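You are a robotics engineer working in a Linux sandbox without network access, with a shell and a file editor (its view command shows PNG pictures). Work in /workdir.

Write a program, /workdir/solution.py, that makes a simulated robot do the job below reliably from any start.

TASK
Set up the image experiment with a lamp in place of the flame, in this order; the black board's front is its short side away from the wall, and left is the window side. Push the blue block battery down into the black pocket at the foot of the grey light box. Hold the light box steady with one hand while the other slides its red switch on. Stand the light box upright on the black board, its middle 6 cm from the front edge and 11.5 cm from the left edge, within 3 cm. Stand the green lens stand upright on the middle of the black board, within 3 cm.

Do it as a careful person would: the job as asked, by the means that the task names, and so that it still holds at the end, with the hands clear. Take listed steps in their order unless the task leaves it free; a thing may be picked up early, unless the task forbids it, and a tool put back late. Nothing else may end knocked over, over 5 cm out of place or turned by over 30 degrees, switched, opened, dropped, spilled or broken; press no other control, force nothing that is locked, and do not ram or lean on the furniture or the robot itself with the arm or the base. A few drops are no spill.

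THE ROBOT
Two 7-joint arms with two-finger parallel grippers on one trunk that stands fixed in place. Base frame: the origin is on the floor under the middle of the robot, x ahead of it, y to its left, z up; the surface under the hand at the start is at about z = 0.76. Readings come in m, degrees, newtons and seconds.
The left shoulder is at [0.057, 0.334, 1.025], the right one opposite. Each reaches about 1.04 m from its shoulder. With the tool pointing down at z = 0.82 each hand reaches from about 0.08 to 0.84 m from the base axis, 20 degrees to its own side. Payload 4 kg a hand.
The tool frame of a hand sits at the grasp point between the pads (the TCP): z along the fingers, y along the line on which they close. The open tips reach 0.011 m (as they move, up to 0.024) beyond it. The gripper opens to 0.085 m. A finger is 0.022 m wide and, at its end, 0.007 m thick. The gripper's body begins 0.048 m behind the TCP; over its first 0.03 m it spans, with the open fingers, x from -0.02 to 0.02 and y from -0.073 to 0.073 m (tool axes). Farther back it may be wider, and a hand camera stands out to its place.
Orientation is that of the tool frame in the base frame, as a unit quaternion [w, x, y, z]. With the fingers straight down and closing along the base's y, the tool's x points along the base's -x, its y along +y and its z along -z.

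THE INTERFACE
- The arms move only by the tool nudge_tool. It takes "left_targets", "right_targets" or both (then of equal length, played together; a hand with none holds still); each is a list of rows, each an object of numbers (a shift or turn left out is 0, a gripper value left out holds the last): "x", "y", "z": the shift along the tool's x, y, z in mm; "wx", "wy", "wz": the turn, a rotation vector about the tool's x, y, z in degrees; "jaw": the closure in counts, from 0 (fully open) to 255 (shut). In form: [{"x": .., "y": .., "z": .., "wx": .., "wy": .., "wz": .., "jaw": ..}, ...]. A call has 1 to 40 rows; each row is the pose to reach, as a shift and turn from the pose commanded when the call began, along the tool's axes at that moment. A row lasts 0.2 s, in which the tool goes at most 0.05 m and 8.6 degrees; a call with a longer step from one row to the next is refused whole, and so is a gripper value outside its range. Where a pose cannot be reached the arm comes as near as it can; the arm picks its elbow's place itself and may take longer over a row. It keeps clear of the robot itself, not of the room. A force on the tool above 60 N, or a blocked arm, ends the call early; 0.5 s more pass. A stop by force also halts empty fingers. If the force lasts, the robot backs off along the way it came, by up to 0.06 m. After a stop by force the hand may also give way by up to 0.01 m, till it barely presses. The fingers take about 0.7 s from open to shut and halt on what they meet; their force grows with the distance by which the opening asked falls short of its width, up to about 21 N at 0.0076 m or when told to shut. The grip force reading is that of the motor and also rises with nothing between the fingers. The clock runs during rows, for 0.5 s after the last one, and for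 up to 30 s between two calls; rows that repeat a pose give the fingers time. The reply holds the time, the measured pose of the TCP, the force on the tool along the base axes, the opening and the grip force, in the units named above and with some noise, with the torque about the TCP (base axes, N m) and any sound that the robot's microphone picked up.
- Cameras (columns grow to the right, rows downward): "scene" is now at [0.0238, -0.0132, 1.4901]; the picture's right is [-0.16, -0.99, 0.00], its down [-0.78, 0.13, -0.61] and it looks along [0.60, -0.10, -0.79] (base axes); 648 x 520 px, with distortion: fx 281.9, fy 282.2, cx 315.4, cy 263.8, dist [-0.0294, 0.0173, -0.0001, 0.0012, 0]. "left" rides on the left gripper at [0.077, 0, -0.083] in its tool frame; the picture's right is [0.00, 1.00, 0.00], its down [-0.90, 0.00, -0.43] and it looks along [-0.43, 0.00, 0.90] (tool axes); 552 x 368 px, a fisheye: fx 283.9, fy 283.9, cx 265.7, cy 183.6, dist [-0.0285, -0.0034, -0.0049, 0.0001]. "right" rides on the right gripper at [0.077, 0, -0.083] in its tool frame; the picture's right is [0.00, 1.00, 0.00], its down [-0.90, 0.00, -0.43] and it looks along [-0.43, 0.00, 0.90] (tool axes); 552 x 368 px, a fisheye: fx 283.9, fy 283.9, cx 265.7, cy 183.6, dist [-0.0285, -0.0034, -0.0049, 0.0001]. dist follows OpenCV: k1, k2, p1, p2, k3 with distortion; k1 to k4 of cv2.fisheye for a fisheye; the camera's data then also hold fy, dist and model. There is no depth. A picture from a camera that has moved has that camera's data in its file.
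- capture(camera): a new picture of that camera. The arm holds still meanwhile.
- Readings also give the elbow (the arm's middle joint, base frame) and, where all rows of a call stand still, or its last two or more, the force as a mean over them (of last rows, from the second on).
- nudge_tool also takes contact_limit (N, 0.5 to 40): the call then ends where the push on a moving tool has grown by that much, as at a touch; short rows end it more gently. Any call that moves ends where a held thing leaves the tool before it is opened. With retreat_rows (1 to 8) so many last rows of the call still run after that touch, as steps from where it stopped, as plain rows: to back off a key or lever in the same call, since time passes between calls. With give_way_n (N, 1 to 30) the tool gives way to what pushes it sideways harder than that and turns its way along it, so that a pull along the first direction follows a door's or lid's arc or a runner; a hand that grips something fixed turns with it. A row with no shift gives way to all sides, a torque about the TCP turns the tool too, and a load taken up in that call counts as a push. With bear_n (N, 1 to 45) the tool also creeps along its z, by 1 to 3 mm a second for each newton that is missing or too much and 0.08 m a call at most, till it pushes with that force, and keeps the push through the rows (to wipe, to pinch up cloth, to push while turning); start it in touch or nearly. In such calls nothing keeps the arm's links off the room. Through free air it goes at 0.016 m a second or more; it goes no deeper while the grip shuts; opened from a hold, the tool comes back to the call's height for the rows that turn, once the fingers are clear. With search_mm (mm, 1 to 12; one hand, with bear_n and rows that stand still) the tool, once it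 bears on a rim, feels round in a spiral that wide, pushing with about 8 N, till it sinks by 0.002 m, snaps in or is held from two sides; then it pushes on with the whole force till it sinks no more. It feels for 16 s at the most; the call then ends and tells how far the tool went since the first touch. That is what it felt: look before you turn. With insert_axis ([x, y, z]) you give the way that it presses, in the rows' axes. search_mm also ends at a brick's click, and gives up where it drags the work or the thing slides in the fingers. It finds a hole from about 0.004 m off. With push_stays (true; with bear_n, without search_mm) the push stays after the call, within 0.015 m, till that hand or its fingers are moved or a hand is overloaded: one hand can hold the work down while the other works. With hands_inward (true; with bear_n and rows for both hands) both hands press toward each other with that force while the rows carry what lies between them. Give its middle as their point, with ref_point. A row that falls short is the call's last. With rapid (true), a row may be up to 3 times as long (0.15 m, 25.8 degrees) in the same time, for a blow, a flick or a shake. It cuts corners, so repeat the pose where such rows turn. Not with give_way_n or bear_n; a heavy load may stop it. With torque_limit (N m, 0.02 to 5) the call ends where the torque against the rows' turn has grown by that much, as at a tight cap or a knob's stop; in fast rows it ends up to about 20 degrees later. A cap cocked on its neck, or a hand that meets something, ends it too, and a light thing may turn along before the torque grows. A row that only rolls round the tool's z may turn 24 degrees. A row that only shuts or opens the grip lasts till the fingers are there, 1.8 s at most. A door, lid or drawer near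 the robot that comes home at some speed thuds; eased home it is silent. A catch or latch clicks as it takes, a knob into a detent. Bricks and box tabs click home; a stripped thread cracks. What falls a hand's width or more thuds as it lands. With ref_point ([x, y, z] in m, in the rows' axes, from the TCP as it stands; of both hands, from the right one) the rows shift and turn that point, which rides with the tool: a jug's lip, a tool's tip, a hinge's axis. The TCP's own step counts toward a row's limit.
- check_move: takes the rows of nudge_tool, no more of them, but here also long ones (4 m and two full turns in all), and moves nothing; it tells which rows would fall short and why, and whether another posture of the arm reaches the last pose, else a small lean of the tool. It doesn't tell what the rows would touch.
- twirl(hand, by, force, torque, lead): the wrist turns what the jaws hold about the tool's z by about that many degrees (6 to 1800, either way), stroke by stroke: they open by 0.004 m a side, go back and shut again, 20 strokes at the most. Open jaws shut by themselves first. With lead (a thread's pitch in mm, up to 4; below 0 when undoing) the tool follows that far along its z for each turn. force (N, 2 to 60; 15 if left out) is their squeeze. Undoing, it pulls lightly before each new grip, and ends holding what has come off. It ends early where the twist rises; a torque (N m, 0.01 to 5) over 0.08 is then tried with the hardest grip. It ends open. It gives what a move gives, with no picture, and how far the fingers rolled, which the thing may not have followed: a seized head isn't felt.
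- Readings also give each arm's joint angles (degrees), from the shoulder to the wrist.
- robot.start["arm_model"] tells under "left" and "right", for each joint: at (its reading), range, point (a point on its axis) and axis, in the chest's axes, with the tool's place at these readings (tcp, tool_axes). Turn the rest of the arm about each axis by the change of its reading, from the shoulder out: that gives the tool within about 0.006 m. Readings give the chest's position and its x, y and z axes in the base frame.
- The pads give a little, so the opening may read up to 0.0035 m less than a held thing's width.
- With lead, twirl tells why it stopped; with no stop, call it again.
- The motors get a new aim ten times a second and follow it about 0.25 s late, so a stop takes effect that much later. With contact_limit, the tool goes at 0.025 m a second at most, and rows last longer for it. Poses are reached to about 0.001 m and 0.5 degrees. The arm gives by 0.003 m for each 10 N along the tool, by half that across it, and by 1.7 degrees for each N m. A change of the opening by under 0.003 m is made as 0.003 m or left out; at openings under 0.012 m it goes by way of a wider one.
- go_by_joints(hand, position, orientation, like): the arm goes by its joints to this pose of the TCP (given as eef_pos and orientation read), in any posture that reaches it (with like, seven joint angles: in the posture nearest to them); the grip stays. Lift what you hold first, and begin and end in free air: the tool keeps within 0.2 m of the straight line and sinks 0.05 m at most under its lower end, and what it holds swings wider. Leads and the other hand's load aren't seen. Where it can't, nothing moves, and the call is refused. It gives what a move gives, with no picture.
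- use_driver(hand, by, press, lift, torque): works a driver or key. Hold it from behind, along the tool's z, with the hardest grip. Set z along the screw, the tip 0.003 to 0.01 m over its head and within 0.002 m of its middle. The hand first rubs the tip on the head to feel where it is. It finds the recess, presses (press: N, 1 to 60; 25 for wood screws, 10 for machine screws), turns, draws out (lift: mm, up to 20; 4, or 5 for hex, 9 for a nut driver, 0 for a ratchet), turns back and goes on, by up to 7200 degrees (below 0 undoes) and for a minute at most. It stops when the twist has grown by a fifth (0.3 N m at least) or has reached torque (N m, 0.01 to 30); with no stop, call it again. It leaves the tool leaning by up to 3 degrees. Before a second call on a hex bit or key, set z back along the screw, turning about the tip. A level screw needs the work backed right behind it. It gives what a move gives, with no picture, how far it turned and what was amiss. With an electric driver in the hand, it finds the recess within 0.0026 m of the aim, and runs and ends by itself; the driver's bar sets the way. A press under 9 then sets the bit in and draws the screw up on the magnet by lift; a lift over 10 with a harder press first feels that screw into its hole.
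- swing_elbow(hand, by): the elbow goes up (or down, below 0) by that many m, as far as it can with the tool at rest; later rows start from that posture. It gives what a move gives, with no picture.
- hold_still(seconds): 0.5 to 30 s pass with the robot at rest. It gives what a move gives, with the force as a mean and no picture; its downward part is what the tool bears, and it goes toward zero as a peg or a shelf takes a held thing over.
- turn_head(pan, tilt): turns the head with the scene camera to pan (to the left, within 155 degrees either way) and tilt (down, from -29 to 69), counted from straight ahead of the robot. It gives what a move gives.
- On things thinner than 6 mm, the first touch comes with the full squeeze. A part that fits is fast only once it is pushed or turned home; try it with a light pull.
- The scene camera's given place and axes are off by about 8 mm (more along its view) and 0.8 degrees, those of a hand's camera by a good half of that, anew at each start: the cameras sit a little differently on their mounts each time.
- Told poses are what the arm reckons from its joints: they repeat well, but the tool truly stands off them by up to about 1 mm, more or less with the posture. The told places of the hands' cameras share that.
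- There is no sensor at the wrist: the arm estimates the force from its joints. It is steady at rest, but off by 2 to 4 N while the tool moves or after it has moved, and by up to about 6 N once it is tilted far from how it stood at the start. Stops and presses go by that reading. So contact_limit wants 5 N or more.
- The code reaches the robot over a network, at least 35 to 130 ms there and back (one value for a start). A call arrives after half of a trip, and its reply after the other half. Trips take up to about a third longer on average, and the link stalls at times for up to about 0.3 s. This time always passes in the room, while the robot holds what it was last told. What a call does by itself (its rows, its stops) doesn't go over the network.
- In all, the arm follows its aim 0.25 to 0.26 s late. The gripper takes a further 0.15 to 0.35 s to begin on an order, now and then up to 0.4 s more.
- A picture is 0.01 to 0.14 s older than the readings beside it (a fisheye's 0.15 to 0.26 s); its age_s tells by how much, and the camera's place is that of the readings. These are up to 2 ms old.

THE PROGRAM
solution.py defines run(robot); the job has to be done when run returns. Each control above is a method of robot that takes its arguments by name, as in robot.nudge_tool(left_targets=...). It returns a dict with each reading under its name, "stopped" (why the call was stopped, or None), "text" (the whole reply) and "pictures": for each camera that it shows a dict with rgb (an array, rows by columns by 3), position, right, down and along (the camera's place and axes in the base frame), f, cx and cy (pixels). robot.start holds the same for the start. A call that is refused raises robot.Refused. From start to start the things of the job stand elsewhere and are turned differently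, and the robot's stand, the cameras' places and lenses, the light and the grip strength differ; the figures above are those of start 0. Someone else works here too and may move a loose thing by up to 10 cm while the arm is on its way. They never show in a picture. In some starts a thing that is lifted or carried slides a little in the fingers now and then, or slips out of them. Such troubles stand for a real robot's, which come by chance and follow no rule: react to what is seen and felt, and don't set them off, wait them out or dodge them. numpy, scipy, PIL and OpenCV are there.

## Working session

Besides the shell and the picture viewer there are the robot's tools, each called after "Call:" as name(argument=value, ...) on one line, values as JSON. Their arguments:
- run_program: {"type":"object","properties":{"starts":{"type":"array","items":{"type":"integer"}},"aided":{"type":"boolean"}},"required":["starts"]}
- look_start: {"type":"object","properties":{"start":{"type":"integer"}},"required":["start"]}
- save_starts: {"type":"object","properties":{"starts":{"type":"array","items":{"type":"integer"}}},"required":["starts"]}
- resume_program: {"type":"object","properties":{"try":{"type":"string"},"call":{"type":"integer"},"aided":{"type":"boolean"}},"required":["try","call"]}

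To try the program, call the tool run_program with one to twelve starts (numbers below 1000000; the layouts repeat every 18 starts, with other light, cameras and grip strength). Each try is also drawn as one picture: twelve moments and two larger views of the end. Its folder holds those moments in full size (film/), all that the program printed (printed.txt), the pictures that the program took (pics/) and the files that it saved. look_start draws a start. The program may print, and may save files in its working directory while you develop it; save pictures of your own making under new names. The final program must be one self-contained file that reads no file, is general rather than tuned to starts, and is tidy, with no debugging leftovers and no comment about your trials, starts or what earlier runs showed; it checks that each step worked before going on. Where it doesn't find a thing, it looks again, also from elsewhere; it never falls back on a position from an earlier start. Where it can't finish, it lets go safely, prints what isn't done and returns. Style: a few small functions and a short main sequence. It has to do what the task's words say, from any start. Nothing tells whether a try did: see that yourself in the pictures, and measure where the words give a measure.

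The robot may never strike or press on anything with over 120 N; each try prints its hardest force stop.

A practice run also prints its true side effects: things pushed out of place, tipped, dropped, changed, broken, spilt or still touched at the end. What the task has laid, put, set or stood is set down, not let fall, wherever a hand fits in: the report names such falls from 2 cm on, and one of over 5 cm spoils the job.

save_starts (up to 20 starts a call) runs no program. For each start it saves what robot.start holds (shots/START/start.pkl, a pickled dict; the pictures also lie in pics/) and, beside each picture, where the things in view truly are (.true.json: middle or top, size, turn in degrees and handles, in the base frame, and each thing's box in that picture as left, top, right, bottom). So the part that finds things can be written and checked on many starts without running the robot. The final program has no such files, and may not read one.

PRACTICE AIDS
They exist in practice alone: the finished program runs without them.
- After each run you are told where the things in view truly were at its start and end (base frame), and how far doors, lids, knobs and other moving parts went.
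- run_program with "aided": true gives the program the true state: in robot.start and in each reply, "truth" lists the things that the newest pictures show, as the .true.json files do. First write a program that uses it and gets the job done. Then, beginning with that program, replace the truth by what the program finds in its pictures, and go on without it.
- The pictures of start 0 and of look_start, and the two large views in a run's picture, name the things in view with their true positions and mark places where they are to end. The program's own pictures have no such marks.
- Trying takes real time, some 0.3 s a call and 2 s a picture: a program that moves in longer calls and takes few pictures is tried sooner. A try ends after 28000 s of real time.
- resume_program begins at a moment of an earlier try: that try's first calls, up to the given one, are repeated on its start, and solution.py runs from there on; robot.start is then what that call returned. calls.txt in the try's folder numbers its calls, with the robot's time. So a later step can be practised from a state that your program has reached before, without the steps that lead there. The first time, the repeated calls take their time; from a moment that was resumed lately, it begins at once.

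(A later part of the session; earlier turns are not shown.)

```bash
cd /workdir; ls; ls dev; ls runs; cat dev/p1_shapes.py
```

```text
dev
pics
runs
shots
solution.py
start0
tab.py
crop.py
fitbox.py
fitfing.py
fitrest.py
inhand.py
lib0.py
lib1.py
mounts.pkl
p1_shapes.py
p2_vision.py
sheet.py
tfind.py
vis0.py
002_start0
003_start0
004_start0
005_start1
005_start2
005_start3
005_start4
"""Set up the image experiment: battery in, lamp on, light box and lens stand on the board.

Things are found by fitting their outlines to the hand cameras' pictures. Every step is a
loop of looking and acting, so a thing that was moved or has slipped is simply found again.

Poses are 4x4 matrices in the base frame. A hand's stance is (x, y, z, heading, roll, pitch):
at heading 0 its camera faces along +x, and a positive pitch points the fingers that way.
"""
import itertools
from collections import namedtuple

import cv2
import numpy as np
from scipy.spatial import ConvexHull, cKDTree
from scipy.spatial.transform import Rotation

TABLE = 0.76
UP = np.array([0.0, 0.0, 1.0])


# ---------------------------------------------------------------- geometry

def pose(place=(0, 0, 0), turn=(0, 0, 0)):
    """The pose at a place (m), turned by a rotation vector (degrees)."""
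    matrix = np.eye(4)
    matrix[:3, :3] = cv2.Rodrigues(np.radians(np.array(turn, float)))[0]
    matrix[:3, 3] = place
    return matrix


def apply(matrix, points):
    return np.asarray(points) @ matrix[:3, :3].T + matrix[:3, 3]


def between(first, second):
    """The second pose as seen from the first."""
    return np.linalg.inv(first) @ second


def altered(matrix, change):
    """A pose shifted by change[:3] and turned about its origin by change[3:], in base axes."""
    result = pose(turn=change[3:]) @ matrix
    result[:3, 3] = matrix[:3, 3] + change[:3]
    return result


def rotation_vector(matrix):
    return Rotation.from_matrix(matrix[:3, :3]).as_rotvec(degrees=True)


def gap(first, second):
    """The distance (m) and the angle (degrees) between two poses."""
    step = between(first, second)
    return np.linalg.norm(step[:3, 3]), np.linalg.norm(rotation_vector(step))


def azimuth(direction):
    return np.degrees(np.arctan2(direction[1], direction[0]))


def wrap(angle):
    return (angle + 180) % 360 - 180


def unit(vectors):
    return vectors / np.linalg.norm(vectors, axis=-1, keepdims=True)


# ---------------------------------------------------------------- shapes of the things

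# The mix of red, green and blue that drops across a part's outline, from inside to outside.
DARK, LIGHT = np.full(3, -1 / 3), np.full(3, 1 / 3)
RED, GREEN, BLUE = np.array([[1, -0.5, -0.5], [-1, 0.7, -0.4], [-1, -0.3, 0.7]])
WOOD = np.array([0.8, -0.2, -1])


class Part:
    """A convex piece of a thing, given by its corners in mm."""

    def __init__(self, corners, tone=DARK):
        self.corners, self.tone = np.array(corners) / 1000, tone
        self.planes = np.unique(ConvexHull(self.corners).equations.round(7), axis=0)

    def hides(self, eye, points):
        """Which points lie behind this part, seen from the eye."""
        rate = (points - eye) @ self.planes[:, :3].T + 1e-12
        crossing = -(self.planes @ np.r_[eye, 1]) / rate
        enter = np.where(rate < 0, crossing, -np.inf).max(1)
        leave = np.where(rate > 0, crossing, np.inf).min(1)
        return (enter < leave) & (enter < 0.997) & (leave > 0)

    def rim(self, eye, spacing):
        """Evenly spaced points on the part's outline, and the outline's direction at each."""
        rays = self.corners - eye
        along = unit(rays.mean(0))
        across = unit(np.cross(along, (0.3, 0.5, 0.81)))
        flat = rays @ np.c_[across, np.cross(along, across)] / np.abs(rays @ along)[:, None]
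        loop = self.corners[cv2.convexHull(np.float32(1000 * flat), returnPoints=False)[:, 0]]
        sides = np.roll(loop, -1, 0) - loop
        marks = np.r_[0, np.cumsum(np.linalg.norm(np.cross(sides, along), axis=1))]
        at = np.arange(spacing / 2, marks[-1], spacing)
        k = np.searchsorted(marks, at) - 1
        return loop[k] + sides[k] * ((at - marks[k]) / np.diff(marks)[k])[:, None], unit(sides[k])


def block(xs, ys, zs, tone=DARK, bevel=0.0):
    corners = np.array(list(itertools.product(xs, ys, zs)), float)
    inward = bevel * np.sign(corners.mean(0) - corners)
    return Part(np.unique(np.vstack([corners + inward * (1 - e) for e in np.eye(3)]), axis=0), tone)


def ring(radius, ys, height, tone):
    angles = np.linspace(0, 2 * np.pi, 24, endpoint=False)
    return Part([(radius * np.cos(a), y, height + radius * np.sin(a)) for a in angles for y in ys], tone)


class Thing:
    """A thing's parts in its own frame, the colour it is spotted by, and the ways it can lie."""

    def __init__(self, name, parts, tint=None, mark=(0, 0, 0), mark_area=0, turns=()):
        self.name, self.parts = name, parts
        self.tint, self.mark, self.mark_area = tint, np.array(mark) / 1000, mark_area / 1e6
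        self.corners = np.vstack([part.corners for part in parts])
        self.size = np.linalg.norm(np.ptp(self.corners, axis=0))
        self.rests = [self.grounded(pose(turn=turn), 0) for turn in [(0, 0, 0), *turns]]

    def grounded(self, at, floor):
        """The pose raised or lowered so that the thing touches a level floor."""
        return pose(UP * (floor - apply(at, self.corners)[:, 2].min())) @ at

    def outline(self, eye, spacing):
        """Points, directions and tones of the parts' outlines, as far as the eye sees them."""
        rims = [part.rim(eye, spacing) for part in self.parts]
        points, directions = (np.vstack(column) for column in zip(*rims))
        owner = np.repeat(np.arange(len(rims)), [len(rim[0]) for rim in rims])
        seen = ~np.any([part.hides(eye, points) & (owner != k) for k, part in enumerate(self.parts)], 0)
        return points[seen], directions[seen], np.array([part.tone for part in self.parts])[owner[seen]]


def redness(r, g, b):
    return (r - np.maximum(g, b)) / (r + g + 0.1)


def greenness(r, g, b):
    return 2 * (g - np.maximum(r, b)) / (r + g + 0.1)


def blueness(r, g, b):
    return 1.3 * (b - r) / (r + b + 0.1)


def light_box(switch_x):
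    """x runs from OFF to ON, y from the pocket to the arrow; the origin is under the body."""
    return Thing("light box", [
        block((-30, 30), (-15, 15), (0, 116), bevel=1.9),
        block((-17.6, 17.6), (-41.6, -15), (0, 28.5), bevel=0.6),
        block((switch_x - 7, switch_x + 7), (-2.8, 9), (116, 128), RED, bevel=1.2),
        block((-25.3, 25.3), (-15.2, -15.1), (66.7, 103.4), LIGHT),
        block((-22.3, 22.3), (15.1, 15.6), (68.2, 112.7)),
    ], redness, (switch_x, 3, 123), 220, [(-90, 0, 0), (107, 0, 0), (0, 90, 0), (0, -90, 0)])


def lens_stand(name, tone, tint):
    """The ring stands in the x-z plane; the origin is under the foot."""
    return Thing(name, [
        block((-33, 33), (-22, 22), (0, 14), WOOD, bevel=0.6),
        block((-5, 5), (-4, 4), (14, 62), tone),
        ring(29, (-4, 4), 91, tone),
    ], tint, (0, 0, 84), 900, [(99, 0, 0), (0, 92.5, 0)])


# x runs from the + stud to the - stud and z toward the studs; the origin is in the middle.
BATTERY = Thing("battery", [
    block((-13.2, 13.2), (-8.7, 8.7), (-24.2, 21.2), np.array([-0.7, -0.3, 0]), bevel=0.8),
    block((-12, 12), (8.75, 8.8), (9.6, 20), LIGHT),
    block((-12, 12), (-8.8, -8.75), (9.6, 20), LIGHT),
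    block((-9.2, 10.5), (-3.5, 3.5), (21.2, 24.4), np.zeros(3)),
], blueness, (0, 0, -2), 800, [(90, 0, 0), (0, 90, 0), (180, 0, 0)])
BOX_OFF, BOX_ON = light_box(-8), light_box(8)
LENS = lens_stand("green lens stand", GREEN, greenness)
OTHER_LENS = lens_stand("blue lens stand", BLUE, blueness)
# x runs from the front toward the wall; the origin is under the middle.
BOARD = Thing("black board", [block((-216, 216), (-110, 110), (0, 15))])
```

```bash
cd /workdir; cat dev/p2_vision.py; cat dev/tfind.py
```

```text
# ---------------------------------------------------------------- seeing

Fit = namedtuple("Fit", "pose quality edges view")
Edges = namedtuple("Edges", "points pixels normals weights")
RESTING = np.array([0.02, 0.02, 0.0003, 0.1, 0.1, 15])  # leeway of a fit: m and degrees
LEANING = np.array([0.02, 0.02, 0.008, 10, 10, 15])


def gripper_parts(width):
    """Bounds of the fingers and the palm in the tool frame, for what they hide."""
    inner = 500 * width - 1
    parts = [block((-22, 22), (-45, 45), (-80, -46))]
    for s in (-1, 1):
        parts.append(block((-12, 12), (s * inner, s * (inner + 12)), (-25, 24 - 0.006 * inner ** 2)))
        parts.append(Part([(x, s * y, z) for x in (-20, 20) for y, z in
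                           ((inner + 3, -22), (inner + 25, -15), (10, -55), (66, -55))]))
    return parts


class View:
    """One picture of a hand's fisheye camera, with the table's white scaled to 1."""

    def __init__(self, picture, mount, tool, width):
        axes = np.c_[picture["right"], picture["down"], picture["along"]]
        self.told = pose(picture["position"], rotation_vector(axes))
        self.camera = self.told @ mount
        self.focal = np.array([picture["f"], picture["fy"]])
        self.centre = np.array([picture["cx"], picture["cy"]])
        self.bend = np.r_[np.array(picture["dist"])[::-1], 1]
        self.tool, self.gripper = tool, gripper_parts(width)
        image = cv2.GaussianBlur(np.float32(picture["rgb"]), (0, 0), 0.7)
        level = image.min(2)
        self.image = image / np.median(image[level >= np.percentile(level, 65)], axis=0)

    @property
    def eye(self):
        return self.camera[:3, 3]

    def project(self, points, camera=None):
        local = apply(np.linalg.inv(self.camera if camera is None else camera), points)
        off = np.linalg.norm(local[..., :2], axis=-1, keepdims=True) + 1e-12
        angle = np.arctan2(off, local[..., 2:])
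        return self.centre + self.focal * local[..., :2] / off * angle * np.polyval(self.bend, angle ** 2)

    def on_level(self, pixel, height):
        """Where a pixel's ray meets the level plane at that height."""
        off = (pixel - self.centre) / self.focal
        angle = radius = np.linalg.norm(off) + 1e-12
        for _ in range(5):
            angle = radius / np.polyval(self.bend, angle ** 2)
        ray = self.camera[:3, :3] @ np.r_[off / radius * np.sin(angle), np.cos(angle)]
        return self.eye + ray * (height - self.eye[2]) / min(ray[2], -1e-3)

    def scale(self, point):
        """Pixels per metre at that point."""
        return self.focal[0] / np.linalg.norm(point - self.eye)

    def shows(self, points):
        """Which points are in the picture and not behind the gripper."""
        pixels = self.project(points)
        inside = ((pixels > 3) & (pixels < np.array(self.image.shape[1::-1]) - 4)).all(1)
        inside &= np.linalg.norm(pixels - self.centre, axis=1) < 0.93 * self.focal[0]
        into_tool = np.linalg.inv(self.tool)
        eye, local = apply(into_tool, self.eye), apply(into_tool, points)
        return inside & ~np.any([part.hides(eye, local) for part in self.gripper], 0)

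    def colours(self, pixels):
        grid = np.float32(pixels).reshape(-1, pixels.shape[-2], 2)
        found = cv2.remap(self.image, grid, None, cv2.INTER_LINEAR, borderMode=cv2.BORDER_REPLICATE)
        return found.reshape(*pixels.shape[:-1], 3)

    def outline(self, thing, at):
        """The outline in view: points, pixels, outward normals, tones, and its share of the whole."""
        points, directions, tones = thing.outline(apply(np.linalg.inv(at), self.eye), thing.size / 45)
        keep = tones.any(1) & self.shows(apply(at, points))
        pixels, ahead = (self.project(apply(at, points[keep] + d)) for d in (0, 1e-4 * directions[keep]))
        normals = unit(ahead - pixels)[:, ::-1] * (1, -1)
        return points[keep], pixels, normals, tones[keep], keep.sum() / max(tones.any(1).sum(), 1)


def solve(residuals, leeway, tolerance, start=None):
    """Robust least squares for parameters that are expected within their leeway of zero."""
    x = np.zeros(len(leeway)) if start is None else start / leeway
    for _ in range(3):
        r = residuals(x * leeway)
        slope = np.array([(residuals((x + e) * leeway) - r) / 1e-3 for e in 1e-3 * np.eye(len(x))])
        weighted = slope / (tolerance ** 2 + r ** 2)
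        x = x - np.linalg.solve(weighted @ slope.T + np.eye(len(x)), weighted @ r + x)
    return x * leeway


def find_edges(view, thing, at, reach):
    """The picture's edges within reach (pixels) of the thing's outline; None if too little shows."""
    points, pixels, normals, tones, share = view.outline(thing, at)
    if share < 0.3 or len(points) < 12:
        return None
    steps = np.arange(-reach - 1, reach + 1.01, 0.5)
    profile = (view.colours(pixels[:, None] + normals[:, None] * steps[:, None]) * tones[:, None]).sum(2)
    drop = profile[:, :-2] - profile[:, 2:]
    before, here, after, steps = drop[:, :-2], drop[:, 1:-1], drop[:, 2:], steps[2:-2]
    peaks = here * ((here >= before) & (here >= after))
    best = np.arange(len(points)), np.argmax(peaks * np.exp(-(steps / reach) ** 2), 1)
    bulge = np.maximum(2 * here - before - after, 1e-6)[best]
    offsets = steps[best[1]] + np.clip(0.25 * (after - before)[best] / bulge, -0.5, 0.5)
    weights = np.clip((peaks[best] - 0.015) / 0.04, 0, 1) * min(1, 0.5 + share)
    return Edges(points, pixels + normals * offsets[:, None], normals, weights)


def misses(view, edges, at, camera=None):
    """How far (pixels) the outline at that pose lies from the edges that were found."""
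    return ((view.project(apply(at, edges.points), camera) - edges.pixels) * edges.normals).sum(1)


def refine(view, thing, guess, leeway=RESTING, reaches=(6, 4, 3, 2)):
    """Pull a guessed pose onto the picture's edges. Quality is the share of outline that fits."""
    change = np.zeros(6)
    for reach in reaches:
        edges = find_edges(view, thing, altered(guess, change), reach)
        if edges is None:
            return Fit(guess, 0, None, view)
        change = solve(lambda c: edges.weights * misses(view, edges, altered(guess, c)),
                       leeway, reach / 4, change)
    at = altered(guess, change)
    tolerance = max(0.7, 0.0006 * view.scale(at[:3, 3]))
    quality = np.mean(edges.weights * np.exp(-0.5 * (misses(view, edges, at) / tolerance) ** 2))
    return Fit(at, quality, edges, view)


def best_shift(view, thing, at, reach):
    """The outline's contrast at its best shift across the view within reach (m), and that pose."""
    _, pixels, normals, tones, share = view.outline(thing, at)
    if share < 0.3 or len(pixels) < 12:
        return 0, at
    mark = apply(at, thing.mark)
    step = max(1.2, view.scale(mark) * thing.size / 45)
    count = int(np.ceil(reach * view.scale(mark) / step))
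    shifts = step * (np.indices((2 * count + 1,) * 2).reshape(2, -1).T - count)
    inside, outside = (view.colours(pixels + shifts[:, None] + s * step * normals) for s in (-1, 1))
    scores = np.clip(((inside - outside) * tones).sum(2) / 0.2, -0.5, 1).mean(1) * min(1, 0.5 + share)
    moved = view.on_level(view.project(mark) + shifts[scores.argmax()], mark[2])
    return scores.max(), pose(moved - mark) @ at


def best_fit(view, thing, guesses, leeway=RESTING, reach=0.008):
    """Rank guessed poses by contrast, refine the most promising, and return the best fit."""
    ranked = sorted((best_shift(view, thing, at, reach) for at in guesses), key=lambda pair: -pair[0])
    fits = [refine(view, thing, at, leeway) for score, at in ranked[:6] if score > 0.2]
    return max(fits, key=lambda fit: fit.quality, default=Fit(None, 0, None, view))


def spots(view, thing):
    """Pixels at the middle of patches that have the colour and about the size of a thing's mark."""
    tint, found = thing.tint(*view.image.transpose(2, 0, 1)), []
    for level in (0.3, 0.2, 0.11):
        mask = cv2.morphologyEx(np.uint8(tint > level), cv2.MORPH_CLOSE, np.ones((3, 3)))
        _, _, stats, middles = cv2.connectedComponentsWithStats(mask)
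        for area, middle in zip(stats[1:, 4], middles[1:]):
            place = view.on_level(middle, TABLE + thing.mark[2])
            scale = view.scale(place)
            in_reach = 0.1 < place[0] < 1.05 and abs(place[1]) < 0.55
            fresh = all(np.linalg.norm(middle - other) > 0.007 * scale for other in found)
            if in_reach and fresh and area > 5 and 0.15 < area / scale ** 2 / thing.mark_area < 3.5:
                found.append(middle)
    return found


def guesses_at(view, thing, pixel, rests, floor):
    """Poses all round in each way of resting that put the thing's mark on that pixel."""
    for rest, yaw in itertools.product(rests, range(0, 360, 12)):
        at = pose(UP * floor, (0, 0, yaw)) @ rest
        mark = apply(at, thing.mark)
        yield pose(view.on_level(pixel, mark[2]) - mark) @ at
import sys,pickle,json,time
exec(open('dev/p1_shapes.py').read()+open('dev/p2_vision.py').read())
NAMES={'block battery':BATTERY,'light box':BOX_OFF,'medium-focus convex lens stand':LENS,'concave lens stand':OTHER_LENS}
def tool_of(d,side):
    q=d[side+'_orientation']; return pose(d[side+'_eef_pos'],Rotation.from_quat([*q[1:],q[0]]).as_rotvec(degrees=True))
if __name__=='__main__':
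  for s in range(18):
    d=pickle.load(open(f'shots/{s}/start.pkl','rb'))
    for side in('left','right'):
        v=View(d['pictures'][side],np.eye(4),tool_of(d,side),0.085)
        T={t['name']:t for t in json.load(open(f'shots/{s}/pics/000_{side}.true.json'))['things']}
        out=[]
        for n,th in NAMES.items():
            t0=time.time()
            fits=sorted([best_fit(v,th,guesses_at(v,th,px,th.rests[:1],TABLE)) for px in spots(v,th)],key=lambda f:-f.quality)
            def err(f): return np.linalg.norm(f.pose[:2,3]-T[n]['centre'][:2]) if n in T and f.pose is not None else 9
            good=[f for f in fits if err(f)<0.03]; bad=[f for f in fits if err(f)>=0.03]
            g='%.2f y%4.0f'%(good[0].quality,wrap((azimuth(good[0].pose[:3,0])-T[n]['yaw'])*(1 if th is BOX_OFF else 2))/(1 if th is BOX_OFF else 2)) if good else (' MISS     ' if n in T else '  -       ')
            out.append('%s|%.2f n%2d'%(g,bad[0].quality if bad else 0,len(fits)))
        print('%2d'%s,side[0],'   '.join(out))
```

```bash
cd /workdir; cat solution.py
```

```text
import numpy as np, cv2, pickle, re
from scipy.spatial.transform import Rotation as Rot
TABLE=0.76
def quat_R(q): return Rot.from_quat([q[1],q[2],q[3],q[0]]).as_matrix()
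def Rz(d): return Rot.from_euler('z',d,degrees=True).as_matrix()
def Ry(d): return Rot.from_euler('y',d,degrees=True).as_matrix()
def wrap(a): return (a+180)%360-180
def attitude(heading,pitch=0): return Rz(heading)@Ry(-pitch)@np.diag([-1.,1,-1])
def jaw(w): return int(np.clip(round(255*(1-w/0.085)),0,255))
KEYS=('x','y','z','wx','wy','wz')
LOG=[]
class Hand:
    def __init__(s,robot,side):
        s.r=robot; s.side=side; s.heading=0.; s.pitch=0.; s.take(robot.start)
    def take(s,rep):
        s.rep=rep; s.p=np.array(rep[s.side+'_eef_pos']); s.R=quat_R(rep[s.side+'_orientation'])
        s.width=rep[s.side+'_width']; s.force=np.array(rep[s.side+'_contact_force'])
        y=s.R[:,1]; s.heading+=wrap(np.degrees(np.arctan2(-y[0],y[1]))-s.heading)
        z=Rz(-s.heading)@s.R[:,2]; s.pitch=np.degrees(np.arctan2(z[0],-z[2]))
    def log(s,what):
        extra=[l for l in s.rep['text'].split('\n') if not re.match(r'(t:|left_|right_|chest|head|left joints|right joints)',l)]
        print(f"{s.rep['t']:.1f}",s.side[0],what,s.p.round(4),f'h{s.heading:.0f} p{s.pitch:.0f} w{s.width*1000:.1f}',s.force,np.round(s.rep[s.side+'_joint angles']).astype(int),' | '.join(extra)[:200])
    def move(s,p=None,heading=None,pitch=None,step=0.04,turn=7,width=None,about=None,**kw):
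        p=s.p if p is None else np.array(p,float)
        a=np.r_[s.p,s.heading,s.pitch]; b=np.r_[p,s.heading if heading is None else heading,s.pitch if pitch is None else pitch]
        n=max(1,int(np.ceil(max(np.linalg.norm(b[:3]-a[:3])/step,np.linalg.norm(b[3:]-a[3:])/turn))))
        way=[a+(b-a)*i/n for i in range(1,n+1)]
        for k in range(0,n,22):
            rows=[]
            for w in way[k:k+22]:
                r=dict(zip(KEYS,map(float,np.r_[s.R.T@(w[:3]-s.p)*1000,Rot.from_matrix(s.R.T@attitude(*w[3:])).as_rotvec(degrees=True)])))
                if width is not None: r['jaw']=jaw(width)
                rows.append(r)
            s.heading=w[3]
            s.take(s.r.nudge_tool(**{s.side+'_targets':rows},**kw))
            if s.rep['stopped']: break
        s.log('move err %.1f'%(1000*np.linalg.norm(s.p-p)))
    def grip(s,width):
        s.take(s.r.nudge_tool(**{s.side+'_targets':[{'jaw':jaw(width)}]})); s.log('grip')
    def press(s,**kw):
        n=kw.pop('n',8)
        s.take(s.r.nudge_tool(**{s.side+'_targets':[{'x':0}]*n},**kw)); s.log('press')
    def look(s,tag=''):
        c=s.r.capture(camera=s.side)
        LOG.append(dict(side=s.side,pic=c['pictures'][s.side],truth=c.get('truth'),p=s.p,R=s.R,width=s.width,tag=tag))
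        return c
def truth(c): return {t['name']:t for t in c['truth']}
U=np.array([0,0,1.])
LENS='medium-focus convex lens stand'
def short(t): return (t['centre'],t.get('yaw'),t.get('tilt'))
def see(H,name,tag=''):
    t=truth(H.look(tag or name)).get(name); print('   see',name,t and short(t)); return t
def run(robot):
    try: job(robot)
    finally: pickle.dump(LOG,open('log.pkl','wb'))
def job(robot):
    L,R=Hand(robot,'left'),Hand(robot,'right')
    T=truth(robot.start)
    bat=T['block battery']; box=T['light box']; lens=T[LENS]
    flip=np.array([0.33,-0.03,TABLE]); work=np.array([0.42,0.13,TABLE])
    L.move([0.4,0.4,1.05],30)
    R.move([0.36,-0.1,1.1],-180); R.look('survey')
    for k in range(2):
        c=np.r_[bat['centre'][:2],TABLE]
        h0=bat['yaw']+90; h0=h0-360 if h0>20 else h0
        h1=0
        if h0<-120: h0,h1=(h0,-180) if False else (h0,0)
        if h0<-270: h0+=180; h1=-180
        R.move(c+U*0.17,h0,0,width=0.05); bat=see(R,'block battery')
    c=np.r_[bat['centre'][:2],TABLE]
    R.move(c+U*0.09); see(R,'block battery'); R.move(c+U*0.05); R.grip(0); see(R,'block battery','held')
    R.move(c+U*0.07,step=0.01); R.move(flip+U*0.07,h1,step=0.02); see(R,'block battery','held'); R.move(flip+U*0.04,contact_limit=5); R.grip(0.05); R.move(flip+U*0.13)
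    R.move(flip+U*0.13,0); see(R,'block battery')
    # box
    R.move([0.33,-0.2,1.0],0,0)
    for k in range(2):
        yaw=box['yaw']; bc=np.r_[box['centre'][:2],TABLE]+Rz(yaw)@[0,0.0135,0]
        h0=(yaw+90)%180; h0+=180*(h0<20)
        h1=h0+wrap(-90-yaw)
        if h1<0: h0+=180;h1+=180
        L.move(bc+U*0.22,h0,0); box=see(L,'light box')
    bc=np.r_[box['centre'][:2],TABLE]+Rz(yaw)@[0,0.0135,0]
    L.move(bc+U*0.16); see(L,'light box'); L.move(bc+U*0.105); L.grip(0); see(L,'light box','held')
    L.move(bc+U*0.125,step=0.01); L.move(work+U*0.125,h1,step=0.02); see(L,'light box','held'); L.move(work+U*0.095,contact_limit=5); L.grip(0.085); L.move(work+U*0.22)
    L.move([0.4,0.45,1.0],270,0)
    R.move(work+[-0.03,-0.02,0.19],0,0); see(R,'light box')
    R.move(work+[-0.02,-0.03,0.17],-50,0); see(R,'light box')
    R.move(work+[0.02,-0.03,0.19],-110,0); see(R,'light box')
    R.move(work+[-0.03,0,0.19],0,-25); see(R,'light box')
    R.move(work+[-0.07,0,0.11],0,30); see(R,'light box')
    R.move(work+[-0.07,-0.05,0.17],0,0)
    # tip 1
    R.move(flip+[0.03,0,0.13],0,-25); c=np.r_[see(R,'block battery')['centre'][:2],TABLE]
    R.move(c+[0.04,0,0.08],0,-55); see(R,'block battery')
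    R.move(c+[0.018,0,0.04],step=0.02); R.grip(0); see(R,'block battery','held')
    R.move(c+[0.018,0,0.06],step=0.02); R.move(c+[-0.015,0,0.045],0,35); see(R,'block battery','held')
    R.move(c+[-0.015,0,0.022],contact_limit=5); R.grip(0.05); R.move(c+[-0.015,0,0.08]); see(R,'block battery')
    R.move(c+[0.02,0,0.08],0,-25)
    c=np.r_[see(R,'block battery')['centre'][:2],TABLE]
    # tip 2
    R.move(c+[0.05,0,0.06],0,-55); see(R,'block battery')
    R.move(c+[0.03,0,0.024],step=0.02); R.grip(0); see(R,'block battery','held')
    R.move(c+[0.03,0,0.06],step=0.02); R.move(c+[0,0,0.10],0,35); see(R,'block battery','held')
    R.move(work+[-0.09,-0.03,0.095],step=0.02); see(R,'block battery','held')
    well=np.array(truth(R.look('held'))['light box battery well']['top'])
    above=np.r_[well[:2],TABLE]+[-0.024+0.00875,0,0.095]
    R.move(above,step=0.01); see(R,'block battery','held')
    R.move(above-U*0.045,contact_limit=10); see(R,'block battery','held')
    R.grip(0.05); R.move(R.p+[-0.03,0,0.04],step=0.02); see(R,'block battery','in')
    R.move(work+[-0.04,-0.06,0.2],0,10); see(R,'light box')
    L.move(work+[0,0.13,0.14],270,50,width=0.06); see(L,'light box')
    L.move(work+[0,0.035,0.08],step=0.02); L.grip(0)
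    sw=np.array(see(R,'light box switch')['centre'])
    R.move(sw+U*0.06,0,0,width=0.03); R.look('switch')
    R.move(sw+U*0.021,step=0.02); R.grip(0.02)
    R.move(sw+U*0.021+[0,-0.025,0],contact_limit=12,step=0.002)
    R.move(R.p+[0,0.004,0]);R.move(R.p+U*0.06); see(R,'light box switch')
    R.move([0.45,-0.2,1.1],-180,0,width=0.085); R.look('board')
    L.grip(0.06); L.move(work+[0,0.13,0.14]); L.move(work+[0,0.05,0.24],180,-25,width=0.085); box=see(L,'light box')
    board=see(R,'base board'); b=np.r_[board['centre'][:2],TABLE]; byaw=(board['yaw'])%180-90
    goal=b+Rz(byaw)@[-0.15,0,0]
    L.move(work+[-0.02,0,0.16]); see(L,'light box'); L.move(work+[-0.003,0,0.105]); L.grip(0); see(L,'light box','held')
    L.move(L.p+U*0.035,step=0.01); L.move(goal+U*0.14,180+byaw,step=0.02); see(L,'light box','held')
    L.move(goal+U*0.11,contact_limit=5); L.grip(0.085); L.move(L.p+[-0.03,0,0.08]); see(L,'light box')
    L.move([0.4,0.35,1.05])
    for k in range(2):
        c=np.r_[lens['centre'][:2],TABLE]; h=-180+(lens['yaw']+90+90)%180-90
        R.move(c+U*0.22+Rz(h)@[0.04,0,0],h,-35 if k else -10); lens=see(R,LENS)
    c=np.r_[lens['centre'][:2],TABLE]
    R.move(c+U*0.15+Rz(h)@[0.03,0,0]); see(R,LENS); R.move(c+U*0.098+Rz(h)@[0.005,0,0],step=0.02); R.grip(0); see(R,LENS,'held')
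    R.move(R.p+U*0.16,step=0.02); R.move(np.r_[b[0]-0.005,b[1],R.p[2]],-180+byaw,step=0.02); see(R,LENS,'held'); R.move(R.p-U*0.12,step=0.02)
    R.move(R.p-U*0.04,contact_limit=5); R.grip(0.085); R.move(R.p+[-0.04,0,0.06]); see(R,LENS)
    R.move([0.55,-0.15,1.1],-180,-20); R.look('end')
```

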